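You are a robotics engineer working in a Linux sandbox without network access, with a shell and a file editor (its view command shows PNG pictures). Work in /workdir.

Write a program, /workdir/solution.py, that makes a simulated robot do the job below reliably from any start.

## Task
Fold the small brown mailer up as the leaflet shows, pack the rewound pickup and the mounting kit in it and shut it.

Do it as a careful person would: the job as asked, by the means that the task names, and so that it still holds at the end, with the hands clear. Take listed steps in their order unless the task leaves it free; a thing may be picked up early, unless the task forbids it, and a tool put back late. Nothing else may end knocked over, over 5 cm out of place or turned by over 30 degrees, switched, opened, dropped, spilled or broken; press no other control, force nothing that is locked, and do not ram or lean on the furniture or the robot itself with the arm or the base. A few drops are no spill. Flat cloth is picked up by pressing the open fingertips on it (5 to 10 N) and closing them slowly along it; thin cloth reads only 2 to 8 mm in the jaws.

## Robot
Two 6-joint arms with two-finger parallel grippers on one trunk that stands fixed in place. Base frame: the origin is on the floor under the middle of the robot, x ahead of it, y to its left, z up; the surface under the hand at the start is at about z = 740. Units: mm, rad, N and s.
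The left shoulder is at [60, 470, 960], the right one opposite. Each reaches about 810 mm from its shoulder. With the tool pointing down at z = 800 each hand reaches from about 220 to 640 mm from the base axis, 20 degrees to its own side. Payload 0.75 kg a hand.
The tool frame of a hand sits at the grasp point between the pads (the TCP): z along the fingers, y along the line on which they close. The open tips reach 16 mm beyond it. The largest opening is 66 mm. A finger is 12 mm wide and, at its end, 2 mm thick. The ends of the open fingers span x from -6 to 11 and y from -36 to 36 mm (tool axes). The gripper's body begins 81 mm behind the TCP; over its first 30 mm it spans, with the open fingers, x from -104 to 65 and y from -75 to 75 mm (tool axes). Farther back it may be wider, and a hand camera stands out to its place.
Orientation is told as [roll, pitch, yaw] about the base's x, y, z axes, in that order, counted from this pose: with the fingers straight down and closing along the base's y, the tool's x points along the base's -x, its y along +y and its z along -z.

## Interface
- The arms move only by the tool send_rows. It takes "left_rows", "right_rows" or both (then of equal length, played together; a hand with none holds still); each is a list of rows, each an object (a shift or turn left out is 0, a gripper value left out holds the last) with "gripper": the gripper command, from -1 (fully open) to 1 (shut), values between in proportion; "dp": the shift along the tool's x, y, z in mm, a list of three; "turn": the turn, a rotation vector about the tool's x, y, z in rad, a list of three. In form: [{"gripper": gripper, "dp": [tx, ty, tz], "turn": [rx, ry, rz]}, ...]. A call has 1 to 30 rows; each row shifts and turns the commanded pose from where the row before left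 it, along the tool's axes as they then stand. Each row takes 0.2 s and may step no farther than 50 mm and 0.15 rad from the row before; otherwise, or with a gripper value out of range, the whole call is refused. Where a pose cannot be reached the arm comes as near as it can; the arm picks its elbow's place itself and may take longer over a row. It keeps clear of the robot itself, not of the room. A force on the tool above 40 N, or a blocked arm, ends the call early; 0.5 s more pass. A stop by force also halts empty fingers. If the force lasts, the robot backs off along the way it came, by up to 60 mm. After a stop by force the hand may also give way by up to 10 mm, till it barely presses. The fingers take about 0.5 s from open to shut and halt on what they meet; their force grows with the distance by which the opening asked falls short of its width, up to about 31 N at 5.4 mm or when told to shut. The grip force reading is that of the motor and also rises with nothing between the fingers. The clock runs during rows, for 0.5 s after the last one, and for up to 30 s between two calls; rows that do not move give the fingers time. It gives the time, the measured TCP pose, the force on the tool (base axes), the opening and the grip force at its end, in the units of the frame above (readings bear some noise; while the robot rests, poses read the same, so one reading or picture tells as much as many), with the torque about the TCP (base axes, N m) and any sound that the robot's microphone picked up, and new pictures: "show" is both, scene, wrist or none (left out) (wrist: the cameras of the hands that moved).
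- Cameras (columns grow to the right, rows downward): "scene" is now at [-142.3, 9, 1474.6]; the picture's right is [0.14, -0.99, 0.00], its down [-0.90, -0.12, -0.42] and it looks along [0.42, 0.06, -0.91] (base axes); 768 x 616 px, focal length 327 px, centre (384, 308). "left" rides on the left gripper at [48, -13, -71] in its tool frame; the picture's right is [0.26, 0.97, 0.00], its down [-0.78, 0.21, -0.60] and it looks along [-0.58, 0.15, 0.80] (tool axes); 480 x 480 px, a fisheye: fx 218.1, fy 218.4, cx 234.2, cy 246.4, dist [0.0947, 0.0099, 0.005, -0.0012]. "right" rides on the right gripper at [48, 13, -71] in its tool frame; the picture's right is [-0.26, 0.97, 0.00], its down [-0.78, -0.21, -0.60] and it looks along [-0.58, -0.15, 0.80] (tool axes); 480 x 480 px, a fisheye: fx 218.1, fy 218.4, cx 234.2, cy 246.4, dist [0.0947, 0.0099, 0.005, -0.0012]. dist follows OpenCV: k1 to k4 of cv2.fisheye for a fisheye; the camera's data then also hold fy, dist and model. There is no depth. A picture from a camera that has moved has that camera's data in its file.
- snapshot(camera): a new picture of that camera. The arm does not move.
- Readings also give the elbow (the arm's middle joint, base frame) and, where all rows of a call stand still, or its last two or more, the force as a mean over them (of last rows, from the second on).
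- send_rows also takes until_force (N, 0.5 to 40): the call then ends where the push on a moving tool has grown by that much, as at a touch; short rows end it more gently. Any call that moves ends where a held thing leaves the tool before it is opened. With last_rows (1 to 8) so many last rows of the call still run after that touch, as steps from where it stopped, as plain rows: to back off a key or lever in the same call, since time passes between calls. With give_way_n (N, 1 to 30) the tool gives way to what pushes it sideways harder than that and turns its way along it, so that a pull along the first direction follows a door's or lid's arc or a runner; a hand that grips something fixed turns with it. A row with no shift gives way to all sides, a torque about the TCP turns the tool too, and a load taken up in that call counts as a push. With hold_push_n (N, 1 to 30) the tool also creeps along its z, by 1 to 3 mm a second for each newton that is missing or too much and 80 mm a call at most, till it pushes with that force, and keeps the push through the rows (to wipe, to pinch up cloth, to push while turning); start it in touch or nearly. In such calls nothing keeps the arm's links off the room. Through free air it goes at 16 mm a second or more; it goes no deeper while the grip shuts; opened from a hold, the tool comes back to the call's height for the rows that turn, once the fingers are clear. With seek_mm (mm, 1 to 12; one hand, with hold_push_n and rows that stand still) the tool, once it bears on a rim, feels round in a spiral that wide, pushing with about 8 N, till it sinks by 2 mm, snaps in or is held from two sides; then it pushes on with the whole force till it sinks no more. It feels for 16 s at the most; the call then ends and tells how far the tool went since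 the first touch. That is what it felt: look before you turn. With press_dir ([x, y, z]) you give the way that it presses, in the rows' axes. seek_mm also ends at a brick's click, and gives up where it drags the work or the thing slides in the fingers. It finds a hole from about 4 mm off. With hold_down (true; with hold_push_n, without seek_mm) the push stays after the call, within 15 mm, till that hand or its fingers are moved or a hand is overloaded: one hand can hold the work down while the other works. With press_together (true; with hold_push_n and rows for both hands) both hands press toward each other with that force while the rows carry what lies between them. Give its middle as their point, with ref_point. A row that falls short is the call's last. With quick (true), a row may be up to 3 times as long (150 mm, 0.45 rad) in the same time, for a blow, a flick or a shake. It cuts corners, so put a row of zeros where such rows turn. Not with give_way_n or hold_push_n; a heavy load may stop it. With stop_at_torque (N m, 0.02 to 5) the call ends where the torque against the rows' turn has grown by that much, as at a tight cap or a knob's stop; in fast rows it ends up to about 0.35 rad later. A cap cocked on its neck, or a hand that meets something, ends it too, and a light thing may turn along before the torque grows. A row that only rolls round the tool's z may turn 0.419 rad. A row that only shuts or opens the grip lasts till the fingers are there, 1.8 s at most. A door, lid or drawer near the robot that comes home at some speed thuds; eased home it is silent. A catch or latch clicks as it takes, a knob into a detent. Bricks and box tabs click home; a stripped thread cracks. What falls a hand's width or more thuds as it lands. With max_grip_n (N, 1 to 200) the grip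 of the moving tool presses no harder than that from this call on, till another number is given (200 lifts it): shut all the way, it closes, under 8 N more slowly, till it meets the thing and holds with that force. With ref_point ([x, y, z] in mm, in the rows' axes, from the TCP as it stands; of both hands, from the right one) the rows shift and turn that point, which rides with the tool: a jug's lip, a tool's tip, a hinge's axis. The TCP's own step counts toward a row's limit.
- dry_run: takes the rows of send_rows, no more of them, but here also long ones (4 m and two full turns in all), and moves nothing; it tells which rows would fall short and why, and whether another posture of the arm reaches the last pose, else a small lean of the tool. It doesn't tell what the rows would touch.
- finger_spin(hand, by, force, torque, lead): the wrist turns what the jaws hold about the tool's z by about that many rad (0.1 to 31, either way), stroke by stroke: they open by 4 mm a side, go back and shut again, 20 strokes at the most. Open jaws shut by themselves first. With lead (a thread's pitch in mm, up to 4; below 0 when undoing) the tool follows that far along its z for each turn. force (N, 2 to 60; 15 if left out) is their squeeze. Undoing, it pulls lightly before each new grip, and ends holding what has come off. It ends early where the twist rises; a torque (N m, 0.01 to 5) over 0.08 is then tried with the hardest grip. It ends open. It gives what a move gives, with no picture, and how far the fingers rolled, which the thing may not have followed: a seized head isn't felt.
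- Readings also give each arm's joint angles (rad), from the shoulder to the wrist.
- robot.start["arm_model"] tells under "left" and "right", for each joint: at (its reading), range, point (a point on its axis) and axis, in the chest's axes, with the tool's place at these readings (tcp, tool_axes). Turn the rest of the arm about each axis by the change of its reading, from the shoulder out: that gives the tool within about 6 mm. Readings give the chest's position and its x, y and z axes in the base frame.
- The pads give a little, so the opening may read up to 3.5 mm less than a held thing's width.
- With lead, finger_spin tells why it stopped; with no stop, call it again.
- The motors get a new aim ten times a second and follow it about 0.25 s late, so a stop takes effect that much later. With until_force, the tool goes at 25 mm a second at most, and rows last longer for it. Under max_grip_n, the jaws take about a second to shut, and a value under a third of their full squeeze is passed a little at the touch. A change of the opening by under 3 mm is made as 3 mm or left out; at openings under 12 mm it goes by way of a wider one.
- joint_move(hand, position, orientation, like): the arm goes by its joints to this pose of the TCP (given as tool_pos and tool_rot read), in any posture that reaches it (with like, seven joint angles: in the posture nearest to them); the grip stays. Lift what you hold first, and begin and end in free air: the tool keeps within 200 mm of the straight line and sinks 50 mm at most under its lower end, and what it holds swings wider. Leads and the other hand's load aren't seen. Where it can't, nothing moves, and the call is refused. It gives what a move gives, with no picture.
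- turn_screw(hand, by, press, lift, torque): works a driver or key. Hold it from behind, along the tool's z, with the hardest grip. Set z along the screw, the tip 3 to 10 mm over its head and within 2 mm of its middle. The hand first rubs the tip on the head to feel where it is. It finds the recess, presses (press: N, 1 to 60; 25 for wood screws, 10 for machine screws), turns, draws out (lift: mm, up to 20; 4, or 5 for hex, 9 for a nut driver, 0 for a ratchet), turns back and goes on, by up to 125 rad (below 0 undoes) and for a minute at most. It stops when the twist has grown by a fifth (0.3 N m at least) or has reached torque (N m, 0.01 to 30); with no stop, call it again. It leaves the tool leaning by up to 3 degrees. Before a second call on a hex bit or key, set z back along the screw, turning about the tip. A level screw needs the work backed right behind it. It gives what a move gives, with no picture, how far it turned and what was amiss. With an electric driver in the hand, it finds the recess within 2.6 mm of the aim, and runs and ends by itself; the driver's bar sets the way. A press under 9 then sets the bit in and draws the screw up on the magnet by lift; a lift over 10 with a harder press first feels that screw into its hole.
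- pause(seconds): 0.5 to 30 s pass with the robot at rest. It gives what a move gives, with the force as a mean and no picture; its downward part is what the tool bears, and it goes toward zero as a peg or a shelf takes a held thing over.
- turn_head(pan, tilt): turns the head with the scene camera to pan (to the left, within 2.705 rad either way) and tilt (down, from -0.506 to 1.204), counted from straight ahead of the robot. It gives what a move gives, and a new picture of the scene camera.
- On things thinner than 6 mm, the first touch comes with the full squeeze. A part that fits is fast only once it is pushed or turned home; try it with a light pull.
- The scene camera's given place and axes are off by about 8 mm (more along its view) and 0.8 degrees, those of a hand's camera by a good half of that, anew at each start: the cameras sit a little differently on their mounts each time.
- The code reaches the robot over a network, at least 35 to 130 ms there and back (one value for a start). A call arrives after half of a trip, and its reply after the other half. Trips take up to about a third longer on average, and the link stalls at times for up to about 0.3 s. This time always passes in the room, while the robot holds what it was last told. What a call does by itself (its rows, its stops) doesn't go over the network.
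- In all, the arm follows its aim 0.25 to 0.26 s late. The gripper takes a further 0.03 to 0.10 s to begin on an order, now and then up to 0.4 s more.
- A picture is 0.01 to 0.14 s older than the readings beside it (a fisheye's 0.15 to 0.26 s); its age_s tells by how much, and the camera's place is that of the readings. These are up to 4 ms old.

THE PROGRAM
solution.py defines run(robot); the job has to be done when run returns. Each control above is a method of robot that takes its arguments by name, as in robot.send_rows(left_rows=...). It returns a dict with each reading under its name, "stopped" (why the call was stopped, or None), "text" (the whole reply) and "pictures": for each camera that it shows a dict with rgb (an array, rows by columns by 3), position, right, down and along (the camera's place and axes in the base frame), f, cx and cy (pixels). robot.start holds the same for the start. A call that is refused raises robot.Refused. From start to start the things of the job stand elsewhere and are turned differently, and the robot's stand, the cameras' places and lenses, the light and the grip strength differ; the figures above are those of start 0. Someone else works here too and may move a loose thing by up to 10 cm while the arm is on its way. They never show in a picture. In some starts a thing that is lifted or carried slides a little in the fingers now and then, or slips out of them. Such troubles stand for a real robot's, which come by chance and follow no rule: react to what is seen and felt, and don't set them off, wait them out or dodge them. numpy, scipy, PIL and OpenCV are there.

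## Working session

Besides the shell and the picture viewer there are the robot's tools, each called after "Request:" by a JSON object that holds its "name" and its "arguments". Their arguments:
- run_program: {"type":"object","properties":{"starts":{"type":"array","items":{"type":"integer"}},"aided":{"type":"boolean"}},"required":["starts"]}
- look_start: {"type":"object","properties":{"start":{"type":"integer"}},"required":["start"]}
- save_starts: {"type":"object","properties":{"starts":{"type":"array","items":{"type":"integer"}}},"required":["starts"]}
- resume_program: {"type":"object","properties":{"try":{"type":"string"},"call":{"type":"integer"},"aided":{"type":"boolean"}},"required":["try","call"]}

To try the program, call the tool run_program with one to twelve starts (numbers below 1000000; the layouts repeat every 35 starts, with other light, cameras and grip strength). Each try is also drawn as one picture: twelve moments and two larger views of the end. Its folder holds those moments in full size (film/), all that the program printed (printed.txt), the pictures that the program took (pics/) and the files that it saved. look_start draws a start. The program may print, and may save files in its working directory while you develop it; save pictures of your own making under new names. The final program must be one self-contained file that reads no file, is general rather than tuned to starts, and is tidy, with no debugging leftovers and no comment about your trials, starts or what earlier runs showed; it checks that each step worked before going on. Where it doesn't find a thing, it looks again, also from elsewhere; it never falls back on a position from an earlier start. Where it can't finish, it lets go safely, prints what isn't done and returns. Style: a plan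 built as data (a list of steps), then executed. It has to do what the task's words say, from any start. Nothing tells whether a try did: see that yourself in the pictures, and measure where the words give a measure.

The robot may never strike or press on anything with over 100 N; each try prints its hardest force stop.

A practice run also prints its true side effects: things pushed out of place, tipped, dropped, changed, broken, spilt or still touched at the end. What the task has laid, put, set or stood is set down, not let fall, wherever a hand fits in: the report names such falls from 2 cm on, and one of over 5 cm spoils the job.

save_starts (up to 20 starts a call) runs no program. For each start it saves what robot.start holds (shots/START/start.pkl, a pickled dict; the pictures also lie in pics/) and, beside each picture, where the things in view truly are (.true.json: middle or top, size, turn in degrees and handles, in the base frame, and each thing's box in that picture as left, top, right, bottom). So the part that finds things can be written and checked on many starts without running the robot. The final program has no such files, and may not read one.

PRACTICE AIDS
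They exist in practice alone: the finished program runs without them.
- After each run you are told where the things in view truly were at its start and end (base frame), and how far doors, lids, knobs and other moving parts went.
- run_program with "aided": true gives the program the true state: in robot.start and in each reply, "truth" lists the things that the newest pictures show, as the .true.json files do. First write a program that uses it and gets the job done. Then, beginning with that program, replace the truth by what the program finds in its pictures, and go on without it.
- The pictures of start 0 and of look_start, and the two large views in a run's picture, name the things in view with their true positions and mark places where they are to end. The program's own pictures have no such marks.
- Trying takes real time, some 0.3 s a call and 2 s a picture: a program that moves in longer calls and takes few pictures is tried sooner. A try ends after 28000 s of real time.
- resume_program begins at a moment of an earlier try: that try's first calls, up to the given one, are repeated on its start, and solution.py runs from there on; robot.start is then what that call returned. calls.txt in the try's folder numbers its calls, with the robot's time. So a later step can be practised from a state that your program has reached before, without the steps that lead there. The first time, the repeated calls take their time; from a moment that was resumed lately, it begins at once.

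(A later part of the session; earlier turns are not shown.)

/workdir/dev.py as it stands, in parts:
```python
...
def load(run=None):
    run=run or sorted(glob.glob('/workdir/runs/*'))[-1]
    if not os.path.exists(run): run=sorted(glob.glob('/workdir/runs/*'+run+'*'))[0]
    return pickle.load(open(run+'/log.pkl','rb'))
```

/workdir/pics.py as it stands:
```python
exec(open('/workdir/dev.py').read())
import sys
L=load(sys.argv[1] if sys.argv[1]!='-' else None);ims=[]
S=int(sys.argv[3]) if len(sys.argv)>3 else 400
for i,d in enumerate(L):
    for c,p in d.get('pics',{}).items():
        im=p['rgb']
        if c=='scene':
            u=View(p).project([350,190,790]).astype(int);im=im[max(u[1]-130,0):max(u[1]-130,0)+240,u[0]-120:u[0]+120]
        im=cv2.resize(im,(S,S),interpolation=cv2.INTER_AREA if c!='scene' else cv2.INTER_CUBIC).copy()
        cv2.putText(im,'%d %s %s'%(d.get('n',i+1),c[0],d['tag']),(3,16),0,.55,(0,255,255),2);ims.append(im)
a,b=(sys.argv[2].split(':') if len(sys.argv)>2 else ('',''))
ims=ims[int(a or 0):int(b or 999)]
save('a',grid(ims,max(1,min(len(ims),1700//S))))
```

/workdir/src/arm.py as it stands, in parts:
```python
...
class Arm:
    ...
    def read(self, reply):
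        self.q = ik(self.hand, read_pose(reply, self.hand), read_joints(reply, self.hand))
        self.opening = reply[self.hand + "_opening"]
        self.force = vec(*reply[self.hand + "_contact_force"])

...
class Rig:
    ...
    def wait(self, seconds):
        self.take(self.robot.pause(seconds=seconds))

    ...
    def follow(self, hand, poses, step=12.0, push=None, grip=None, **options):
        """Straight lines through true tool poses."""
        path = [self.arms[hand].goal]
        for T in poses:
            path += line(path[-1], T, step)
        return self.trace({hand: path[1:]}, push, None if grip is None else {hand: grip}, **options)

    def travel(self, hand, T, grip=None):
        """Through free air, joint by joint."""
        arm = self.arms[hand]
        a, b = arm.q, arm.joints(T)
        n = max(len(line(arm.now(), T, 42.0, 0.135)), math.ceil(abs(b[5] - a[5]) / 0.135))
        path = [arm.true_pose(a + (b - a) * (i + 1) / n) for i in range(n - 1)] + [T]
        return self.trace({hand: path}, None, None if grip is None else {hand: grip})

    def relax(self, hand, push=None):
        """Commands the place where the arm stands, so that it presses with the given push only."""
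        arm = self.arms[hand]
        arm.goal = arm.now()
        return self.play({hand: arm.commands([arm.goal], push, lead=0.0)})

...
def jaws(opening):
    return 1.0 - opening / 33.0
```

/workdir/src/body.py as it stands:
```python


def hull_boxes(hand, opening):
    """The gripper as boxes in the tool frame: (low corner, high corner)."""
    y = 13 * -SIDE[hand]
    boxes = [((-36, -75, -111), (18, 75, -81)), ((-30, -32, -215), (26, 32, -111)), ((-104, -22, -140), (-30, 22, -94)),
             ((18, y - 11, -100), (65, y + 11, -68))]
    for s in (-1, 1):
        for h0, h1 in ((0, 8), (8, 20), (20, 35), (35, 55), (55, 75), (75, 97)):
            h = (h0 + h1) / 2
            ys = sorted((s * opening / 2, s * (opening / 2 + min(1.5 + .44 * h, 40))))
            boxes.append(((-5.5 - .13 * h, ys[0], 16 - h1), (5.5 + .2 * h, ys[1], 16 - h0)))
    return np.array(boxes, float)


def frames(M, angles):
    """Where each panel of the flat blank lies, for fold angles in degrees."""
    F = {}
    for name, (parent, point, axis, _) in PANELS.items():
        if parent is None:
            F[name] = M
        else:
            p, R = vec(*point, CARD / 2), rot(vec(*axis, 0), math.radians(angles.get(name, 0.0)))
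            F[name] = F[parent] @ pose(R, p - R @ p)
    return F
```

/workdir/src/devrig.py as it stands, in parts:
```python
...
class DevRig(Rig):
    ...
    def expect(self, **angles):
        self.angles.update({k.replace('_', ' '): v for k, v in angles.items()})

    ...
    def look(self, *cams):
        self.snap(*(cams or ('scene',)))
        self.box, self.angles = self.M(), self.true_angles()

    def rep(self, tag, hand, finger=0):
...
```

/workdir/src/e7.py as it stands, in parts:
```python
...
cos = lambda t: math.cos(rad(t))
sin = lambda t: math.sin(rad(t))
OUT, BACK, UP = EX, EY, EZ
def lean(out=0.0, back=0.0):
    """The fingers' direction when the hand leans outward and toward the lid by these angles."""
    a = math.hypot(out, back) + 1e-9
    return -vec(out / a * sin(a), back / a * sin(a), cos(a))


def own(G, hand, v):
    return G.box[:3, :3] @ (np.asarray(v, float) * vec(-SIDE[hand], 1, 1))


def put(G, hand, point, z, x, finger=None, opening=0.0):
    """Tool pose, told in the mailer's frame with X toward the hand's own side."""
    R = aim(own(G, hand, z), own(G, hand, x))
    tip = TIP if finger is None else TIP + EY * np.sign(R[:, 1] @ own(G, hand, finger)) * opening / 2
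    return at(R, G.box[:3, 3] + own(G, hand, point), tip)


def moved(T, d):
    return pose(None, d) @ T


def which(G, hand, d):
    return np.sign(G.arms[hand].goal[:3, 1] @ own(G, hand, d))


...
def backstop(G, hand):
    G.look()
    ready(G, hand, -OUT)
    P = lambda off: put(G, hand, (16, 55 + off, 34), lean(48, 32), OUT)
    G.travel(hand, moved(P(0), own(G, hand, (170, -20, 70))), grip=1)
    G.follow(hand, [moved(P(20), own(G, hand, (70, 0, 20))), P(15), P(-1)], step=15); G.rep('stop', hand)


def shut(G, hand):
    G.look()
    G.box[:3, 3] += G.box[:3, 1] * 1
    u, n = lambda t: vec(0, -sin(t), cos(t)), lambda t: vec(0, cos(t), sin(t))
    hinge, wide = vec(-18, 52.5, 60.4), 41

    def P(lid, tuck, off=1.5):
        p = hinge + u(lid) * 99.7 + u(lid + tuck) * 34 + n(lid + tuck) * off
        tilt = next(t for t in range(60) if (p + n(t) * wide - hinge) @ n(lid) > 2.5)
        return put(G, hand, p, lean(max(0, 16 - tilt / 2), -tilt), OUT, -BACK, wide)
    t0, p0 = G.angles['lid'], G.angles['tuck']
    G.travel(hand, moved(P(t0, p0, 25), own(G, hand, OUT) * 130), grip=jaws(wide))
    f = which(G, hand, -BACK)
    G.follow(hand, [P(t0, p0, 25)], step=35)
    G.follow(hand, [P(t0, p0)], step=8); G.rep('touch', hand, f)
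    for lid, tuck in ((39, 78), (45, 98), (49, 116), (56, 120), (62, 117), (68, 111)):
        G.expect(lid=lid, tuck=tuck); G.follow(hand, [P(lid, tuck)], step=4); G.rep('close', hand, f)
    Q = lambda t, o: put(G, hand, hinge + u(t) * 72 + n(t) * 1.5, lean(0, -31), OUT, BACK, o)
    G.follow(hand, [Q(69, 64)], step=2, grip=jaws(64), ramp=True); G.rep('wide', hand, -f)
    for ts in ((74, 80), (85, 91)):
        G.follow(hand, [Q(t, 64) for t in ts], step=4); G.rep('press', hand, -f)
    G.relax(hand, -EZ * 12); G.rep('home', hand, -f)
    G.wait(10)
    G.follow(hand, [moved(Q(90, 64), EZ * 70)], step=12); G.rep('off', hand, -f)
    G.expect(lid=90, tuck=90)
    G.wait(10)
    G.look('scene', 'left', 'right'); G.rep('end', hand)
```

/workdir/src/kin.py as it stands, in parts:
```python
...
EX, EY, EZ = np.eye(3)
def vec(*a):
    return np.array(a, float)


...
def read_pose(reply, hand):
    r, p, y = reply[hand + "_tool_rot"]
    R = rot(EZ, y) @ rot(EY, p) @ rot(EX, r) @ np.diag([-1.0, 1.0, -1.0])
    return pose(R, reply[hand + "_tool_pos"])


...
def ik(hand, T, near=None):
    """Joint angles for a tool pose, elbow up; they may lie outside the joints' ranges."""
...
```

View /workdir/v/a.png

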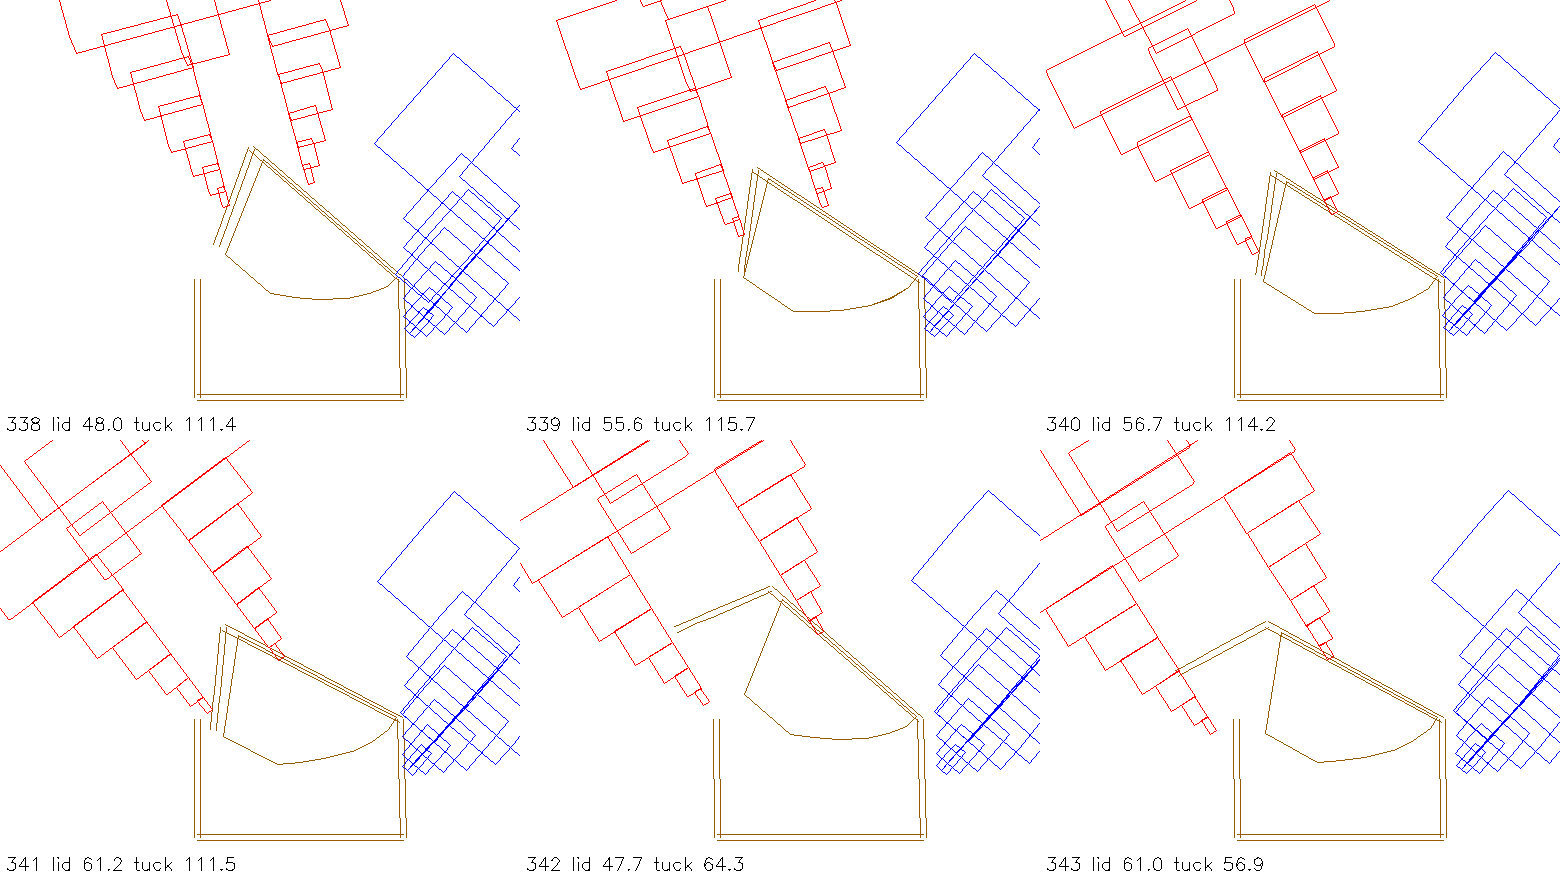

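```bash
cd /workdir; python3 - <<'E'
exec(open('/workdir/dev.py').read())
np.set_printoptions(precision=1,suppress=True)
L=load('053')
for d in L:
    if 'cmd' in d and 339<=d['n']<=346:
        T=read_pose(d,'left');C=d['cmd']['left']
        print(d['n'],'read-cmd',T[:3,3]-C[:3,3],(ik('left',T)-ik('left',C))*1000,d['left_contact_force'],d['left_moment'],d['right_contact_force'],d['right_tool_pos'],d['time'])
        if d['n']==342: print(d['text'][:300])
E
python3 pics.py 053 2:5 560
```

```text
339 read-cmd [-3.9 -1.1 -1.8] [ -3.1   1.9  -0.2 -14.9   3.4  10.3] [-2.2, -1.5, 6.1] [0.19, 0.29, 0.14] [13.6, 6.4, -7.2] [454.6, -18.9, 792.2] 713.5
340 read-cmd [-1.9 -1.4 -1.5] [ -0.6   1.4  -0.1 -11.9  -5.2   7.6] [0.2, -1.6, 6.9] [-0.25, 0.14, -0.1] [12.7, 6.5, -6.9] [454.9, -18.9, 792.7] 714.7
341 read-cmd [-0.3  0.2 -1.3] [ 2.  -0.8  3.4 -6.5 -7.   4.4] [1.5, -1.8, 6.0] [-0.32, 0.15, -0.12] [11.8, 6.5, -6.6] [454.5, -18.6, 793.0] 715.9
342 read-cmd [  0.6   5.3 -14.2] [ 2.5 23.9  6.5  7.8  0.9 -1.4] [3.9, -6.4, -1.2] [0.09, -0.07, -0.05] [9.8, 5.7, -5.6] [453.5, -17.8, 793.4] 718.7
time: 718.7
left_tool_pos: [355.7, 7.8, 842.0]
left_tool_rot: [0.58, 0.014, -1.55]
left_contact_force: [3.9, -6.4, -1.2]
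left_moment: [0.09, -0.07, -0.05]
left_opening: 64.1
left_gripper_force: 0.9
left_joint angles: [1.19, 0.698, 0.0, 1.367, -0.67, 0.981, -0.009]
left_elbow: [147.8, 247.9, 1151.0]

343 read-cmd [ 4.5 -0.2 12.1] [  2.8 -20.7   2.   17.6   5.8  -9.2] [-1.4, -1.6, 16.4] [0.32, -0.83, 0.5] [9.3, 5.1, -5.4] [453.4, -17.7, 793.7] 720.1
344 read-cmd [ 9.4 -1.  23.5] [  7.  -39.2   1.4  31.9  10.8 -11.3] [-0.5, 1.8, 22.6] [0.46, -1.4, 0.7] [8.8, 5.1, -6.1] [453.7, -17.5, 794.1] 721.5
345 read-cmd [ 2.3 -2.   6.9] [-1.3 -9.4 -0.8 17.8 -0.1 -3.2] [-1.0, 0.8, 11.0] [-0.29, -1.03, 0.02] [9.3, 4.6, -5.2] [453.6, -17.5, 794.2] 722.3
346 read-cmd [ 1.5 -1.7  6.5] [ -2.6 -10.1   2.1  18.8  -0.5  -3.3] [0.8, -5.6, 12.1] [0.18, -0.94, 0.2] [-0.9, -0.1, -3.1] [453.2, -17.0, 795.8] 732.9
```

View /workdir/v/a.png

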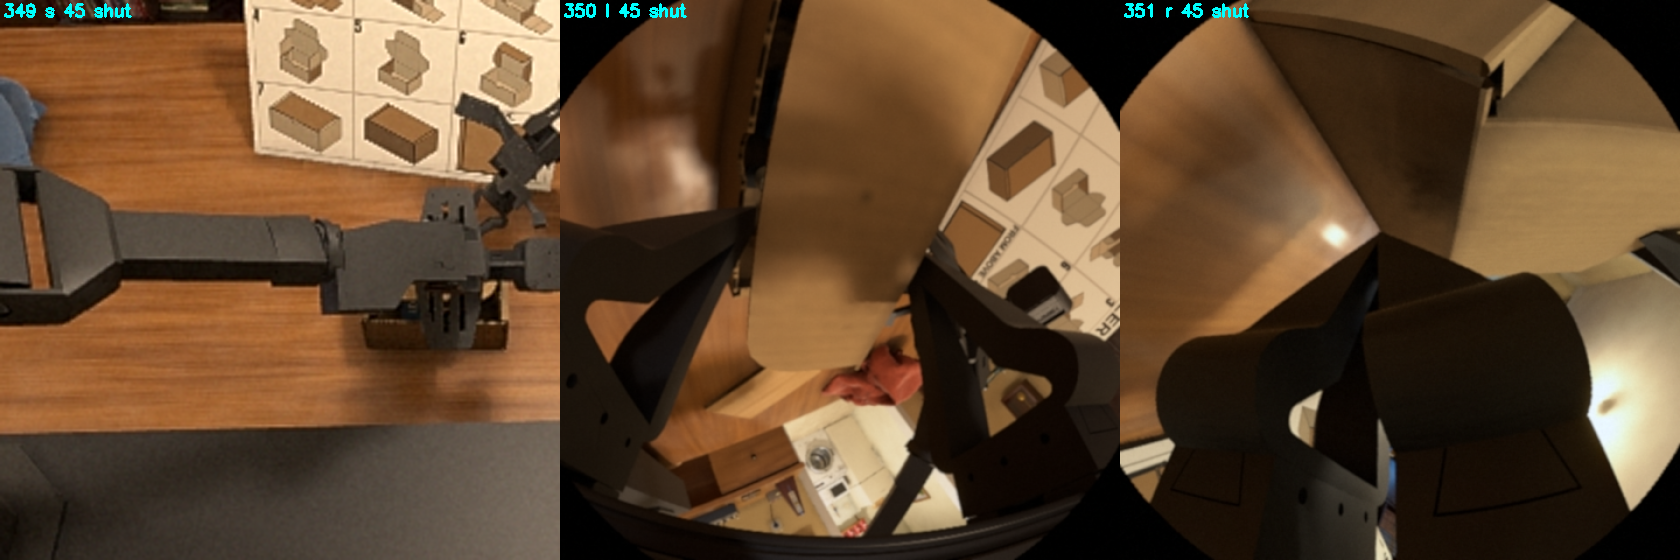

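```bash
cd /workdir; python3 - <<'E'
exec(open('/workdir/dev.py').read())
np.set_printoptions(precision=3,suppress=True)
L=load('053')
for d in L:
    if 'cmd' in d and 340<=d['n']<=344:
        T=read_pose(d,'left');C=d['cmd']['left']
        print(d['n'],'read',T[:3,3].round(1),'cmd',C[:3,3].round(1),'now',d['now']['left'][:3,3].round(1),'goal',d['goal']['left'][:3,3].round(1))
        print('   q',ik('left',T),ik('left',C),ik('left',d['now']['left'])-ik('left',d['goal']['left']))
E
```

```text
340 read [369.3   8.2 838.9] cmd [371.2   9.6 840.4] now [358.2  -4.3 838.3] goal [361.   -2.1 836.8]
   q [-1.129  0.708  1.32   0.527  0.963  0.178] [-1.129  0.706  1.32   0.539  0.968  0.17 ] [-0.004 -0.004 -0.    -0.01  -0.002  0.006]
341 read [364.4   8.4 833.9] cmd [364.7   8.2 835.2] now [351.1  -2.9 830.5] goal [352.3  -2.4 828.9]
   q [-1.203  0.723  1.39   0.805  0.959 -0.095] [-1.205  0.724  1.387  0.812  0.966 -0.099] [-0.001 -0.006  0.004 -0.004 -0.003  0.002]
342 read [355.7   7.8 842. ] cmd [355.1   2.5 856.2] now [343.1  -4.2 839.7] goal [337.8  -1.9 824.8]
   q [-1.191  0.697  1.369  0.672  0.98   0.006] [-1.194  0.673  1.362  0.664  0.979  0.007] [ 0.006 -0.023 -0.007  0.006  0.004  0.   ]
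343 read [350.2   8.1 828.8] cmd [345.7   8.3 816.7] now [337.3  -3.8 826.3] goal [333.8  -1.7 811.6]
   q [-1.204  0.712  1.394  0.702  0.955 -0.038] [-1.207  0.733  1.392  0.684  0.949 -0.029] [-0.    -0.026  0.003  0.02   0.003 -0.011]
344 read [353.9   7.3 826.5] cmd [344.5   8.3 803. ] now [340.8  -4.4 823.9] goal [332.5  -1.7 797.9]
   q [-1.202  0.718  1.4    0.731  0.937 -0.066] [-1.209  0.757  1.398  0.7    0.926 -0.055] [ 0.004 -0.045  0.003  0.034  0.008 -0.014]
```

```bash
cd /workdir; python3 - <<'E'
s=open('/workdir/src/e7.py').read()
s=s.replace("(16, 55 + off, 34), lean(48, 32)","(24, 55 + off, 38), lean(52, 29)")
i=s.index("def shut(G, hand):")
s=s[:i]+'''def shut(G, hand):
    G.look()
    u, n = lambda t: vec(0, -sin(t), cos(t)), lambda t: vec(0, cos(t), sin(t))
    hinge, wide = vec(-26, 51, 60.4), 41

    def P(Y, z, lid, wide=wide):
        p = vec(hinge[0], Y, z)
        tilt = next(t for t in range(60) if (p + n(t) * wide - hinge) @ n(lid) > 0)
        return put(G, hand, p, lean(max(8, 18 - tilt / 2), -tilt), OUT, -BACK, wide)
    t0, p0 = G.angles['lid'], G.angles['tuck']
    _, Y, z = hinge + u(t0) * 99.7 + u(t0 + p0) * 32
    G.travel(hand, moved(P(Y, z + 25, t0), own(G, hand, OUT) * 130), grip=jaws(wide))
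    f = which(G, hand, -BACK)
    G.follow(hand, [P(Y, z + 25, t0)], step=35)
    for Y, z, lid in ((Y, z, t0), (-39, 123, 39), (-38, 106, 44), (-33, 96, 48), (-34, 83, 57), (-36, 75, 67), (-50, 71, 76)):
        G.expect(lid=lid, tuck=110)
        G.follow(hand, [P(Y, z, lid)], step=4); G.rep('close', hand, f)
    Q = lambda Y, z: put(G, hand, (hinge[0], Y, z), lean(12, -8), OUT, BACK, 60)
    G.follow(hand, [Q(-16, 70)], step=2, grip=jaws(60), ramp=True); G.rep('wide', hand, -f)
    G.follow(hand, [Q(-17, 60)], step=4); G.rep('press', hand, -f)
    G.relax(hand, -EZ * 12); G.rep('home', hand, -f)
    G.wait(10)
    G.follow(hand, [Q(-17, 130)], step=12); G.rep('off', hand, -f)
    G.expect(lid=90, tuck=90)
    G.wait(10)
    G.look('scene', 'left', 'right'); G.rep('end', hand)
'''
open('/workdir/src/e7.py','w').write(s)
E
./mk kin.py cam.py model.py body.py arm.py devrig.py e7.py e8.py; ./dry 44 45 | sed -n '/-- 42/,$p' | head -22;  ./mk -r 052 327 kin.py cam.py model.py body.py arm.py devrig.py e7.py e8.py
```

```text
-- 42 sweep_wing   sweep_wing:880 l:lw/+5 0
-- 42 sweep_wing   sweep_wing:882 l:lw/+5 0
-- 44 backstop   backstop:947 r:JOINT1 1.2
      stop r q [ 0.55  1.12  0.97  1.13  1.29 -1.2 ] tip [24. 54. 38.]
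      close l q [-0.9   0.68  1.07 -0.19  1.22  0.69] tip [ 26.  -4. 155.]
      close l q [-0.92  0.68  1.19 -0.19  1.1   0.69] tip [ 26. -19. 123.]
      close l q [-0.97  0.68  1.24 -0.02  1.02  0.59] tip [ 26. -18. 109.]
      close l q [-0.95  0.71  1.22 -0.08  1.01  0.64] tip [ 26. -13.  98.]
      close l q [-0.98  0.71  1.25  0.03  0.96  0.56] tip [ 26. -14.  86.]
      close l q [-0.98  0.72  1.26 -0.    0.94  0.58] tip [ 26. -16.  78.]
      close l q [-0.99  0.7   1.31 -0.02  0.91  0.58] tip [ 26. -30.  74.]
      wide l q [-1.04  0.7   1.34  0.04  0.92  0.5 ] tip [ 26. -46.  66.]
      press l q [-1.04  0.72  1.35  0.04  0.89  0.49] tip [ 26. -47.  56.]
      home l q [-1.04  0.72  1.35  0.04  0.89  0.49] tip [ 26. -47.  56.]
      off l q [-1.04  0.62  1.27  0.04  1.06  0.5 ] tip [ 26. -47. 126.]
      end l q [-1.04  0.62  1.27  0.04  1.06  0.5 ] tip [ 26. -47. 126.]
```

Request:
{"name": "resume_program", "arguments": {"try": "052_start7", "call": 327, "aided": true}}

```text
start 7: the program ran to its end; ended at 745 s after 23 calls; force stops 0; side effects: parcel goods was pushed out of place; picture: runs/054_start7/film.png
truly, at the start (base frame, mm): small brown mailer middle [302.0, 68.0, 741.0], turned -88.0 degrees; rewound pickup middle [410.0, -174.0, 756.0], turned 130.0 degrees; small brown mailer inside top [306.0, 68.0, 743.0], turned -88.0 degrees; mounting kit middle [347.0, -226.0, 756.0], turned 130.0 degrees; small brown mailer back wall middle [383.0, 71.0, 741.0], turned to -0.0 degrees (shut 90.0, open 0.0); small brown mailer left back ear middle [378.0, 173.0, 741.0], turned to 0.0 degrees (shut 90.0, open 0.0); small brown mailer left outer wall middle [298.0, 181.0, 741.0], turned to -0.0 degrees (shut 90.0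, open 0.0); small brown mailer front wall middle [222.0, 65.0, 741.0], turned to 0.0 degrees (shut 90.0, open 0.0); small brown mailer left wall top middle [297.0, 214.0, 741.0], turned to -0.0 degrees (shut 90.0, open 0.0); small brown mailer left front ear middle [219.0, 168.0, 741.0], turned to -0.0 degrees (shut 90.0, open 0.0); small brown mailer lid middle [463.0, 74.0, 741.0], turned to -0.0 degrees (shut 90.0, open 0.0); small brown mailer right back ear middle [385.0, -31.0, 741.0], turned to 0.0 degrees (shut 90.0, open 0.0); small brown mailer left lid wing middle [459.0, 167.0, 741.0], turned to 0.0 degrees (shut 90.0, open 0.0); small brown mailer left inner wall middle [296.0, 246.0, 741.0], turned to -0.0 degrees (shut 90.0, open 0.0); small brown mailer right outer wall middle [306.0, -45.0, 741.0], turned to -0.0 degrees (shut 90.0, open 0.0); small brown mailer right front ear middle [226.0, -37.0, 741.0], turned to -0.0 degrees (shut 90.0, open 0.0)
truly, at the end (base frame, mm): small brown mailer middle [377.0, 17.0, 741.0], turned -92.0 degrees; small brown mailer inside top [381.0, 16.0, 743.0], turned -92.0 degrees; small brown mailer back wall middle [427.0, 15.0, 771.0], turned to 91.2 degrees (shut 90.0, open 0.0); small brown mailer lid middle [377.0, 17.0, 798.0], turned to 91.5 degrees (shut 90.0, open 0.0); small brown mailer right wall top middle [374.0, -64.0, 801.0], turned to 81.4 degrees (shut 90.0, open 0.0); small brown mailer right inner wall middle [374.0, -60.0, 773.0], turned to 97.8 degrees (shut 90.0, open 0.0); small brown mailer right outer wall middle [374.0, -67.0, 771.0], turned to 89.6 degrees (shut 90.0, open 0.0); small brown mailer front wall middle [325.0, 18.0, 771.0], turned to 89.2 degrees (shut 90.0, open 0.0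); small brown mailer tuck flap middle [328.0, 18.0, 770.0], turned to 88.1 degrees (shut 90.0, open 0.0); small brown mailer left lid wing middle [380.0, 89.0, 777.0], turned to 89.7 degrees (shut 90.0, open 0.0); small brown mailer left inner wall middle [379.0, 93.0, 773.0], turned to 97.3 degrees (shut 90.0, open 0.0); small brown mailer left wall top middle [379.0, 97.0, 801.0], turned to 81.9 degrees (shut 90.0, open 0.0); small brown mailer left outer wall middle [380.0, 100.0, 771.0], turned to 89.6 degrees (shut 90.0, open 0.0); small brown mailer left front ear middle [350.0, 98.0, 770.0], turned to 89.4 degrees (shut 90.0, open 0.0); mailer leaflet middle [706.0, 46.0, 873.0], turned -102.0 degrees; order board middle [376.0, -332.0, 744.0], turned 126.0 degrees
truly, parts that move: small brown mailer back wall turns from 90 (shut) to 0 (open) degrees: -0 at the start, -0 to 91.3 on the way, 91.2 at the end; small brown mailer left back ear turns from 90 (shut) to 0 (open) degrees: 0 at the start, 0 to 0 on the way, 0 at the end; small brown mailer left outer wall turns from 90 (shut) to 0 (open) degrees: -0 at the start, -0 to 89.6 on the way, 89.6 at the end; small brown mailer front wall turns from 90 (shut) to 0 (open) degrees: 0 at the start, 0 to 89.8 on the way, 89.2 at the end; small brown mailer left wall top turns from 90 (shut) to 0 (open) degrees: -0 at the start, -0 to 81.9 on the way, 81.9 at the end; small brown mailer left front ear turns from 90 (shut) to 0 (open) degrees: -0 at the start, -0 to 89.4 on the way, 89.4 at the end; small brown mailer lid turns from 90 (shut) to 0 (open) degrees: -0 at the start, -0 to 91.5 on the way, 91.5 at the end; small brown mailer right back ear turns from 90 (shut) to 0 (open) degrees: 0 at the start, 0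 to 0 on the way, 0 at the end
```

```bash
cd /workdir; ./o 170 | grep -v "^-- .*\(park\|ready\)"
```

```text
-- 44 backstop ['right'] from call 327 t 689.1
   ?? backstop:947 r:JOINT1 1.2
331 stop    r at 25 57 38 err 1 -0 0 F -13 22 -10 op 0/22 | back=91 front=90 lbe=90 lfe=89 li=97 lo=90 lt=82 lw=90 lid=26 rbe=90 rfe=89 ri=98 ro=90 rt=81 rw=87 tuck=52 | 
-- 45 shut ['left'] from call 331 t 700.4
335 close   l at 25 -22 157 err -1 1 -0 F 1 3 4 op 41/0 |  | 388 15 -93  tuck/-0
336 close   l at 26 -38 130 err 2 -0 7 F 14 12 1 op 41/0 | lid=38 tuck=71 | 387 13 -92  tuck/-0
337 close   l at 26 -39 113 err 4 -2 7 F 14 8 1 op 41/1 | lid=42 tuck=90 | 386 12 -91  tuck/-0
338 close   l at 25 -37 101 err 5 -4 5 F -14 -13 4 op 41/1 | lid=48 tuck=108 | 387 10 -90  lid/+0 tuck/-0
339 close   l at 26 -39 86 err 4 -4 3 F 3 -1 10 op 41/2 | lid=56 tuck=113 | 388 11 -92  lid/+0 tuck/-0
340 close   l at 26 -41 82 err 4 -3 8 F 1 -2 10 op 42/2 | lid=60 | 389 11 -92  lid/+0 tuck/-0
341 close   l at 26 -46 78 err 1 2 8 F 15 10 -0 op 42/3 | lid=66 tuck=105 | 386 13 -92  lid/+0 tuck/-0
342 wide    l at 25 -4 77 err -1 3 6 F 3 3 -3 op 60/0 | lid=72 | 378 15 -92  lid/+0
343 press   l at 26 -5 65 err 1 1 5 F -3 -1 7 op 60/1 | lid=84 tuck=95 | 378 14 -92  lid/+0
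344 home    l at 26 -6 61 err -2 -1 -4 F 2 0 8 op 60/0 | lid=88 tuck=91 | 377 15 -92  lid/+0
346 off     l at 28 -6 132 err 0 -0 2 F 1 -0 -8 op 60/0 | lid=92 tuck=88 | 377 17 -92  
350 end     l at 29 -35 133 err 2 0 7 F 7 4 -5 op 60/0 |  | 377 17 -92  
```

```bash
cd /workdir; ls; wc -l src/*.py
```

```text
__pycache__
an1.py
an2.py
an3.py
an4.py
an5.py
dev.py
dry
feas.py
fits.pkl
flatfit.py
geo.py
mk
o
pics
pics.py
runs
sc.py
shots
side.py
solution.py
src
start0
tr.py
v
  204 src/arm.py
   25 src/body.py
   39 src/cam.py
   54 src/devarm.py
  204 src/devrig.py
   27 src/e1.py
   48 src/e2.py
   26 src/e3.py
   46 src/e4.py
   66 src/e5.py
   92 src/e6.py
  359 src/e7.py
    8 src/e8.py
   33 src/e9.py
  107 src/kin.py
   37 src/model.py
 1375 total
```

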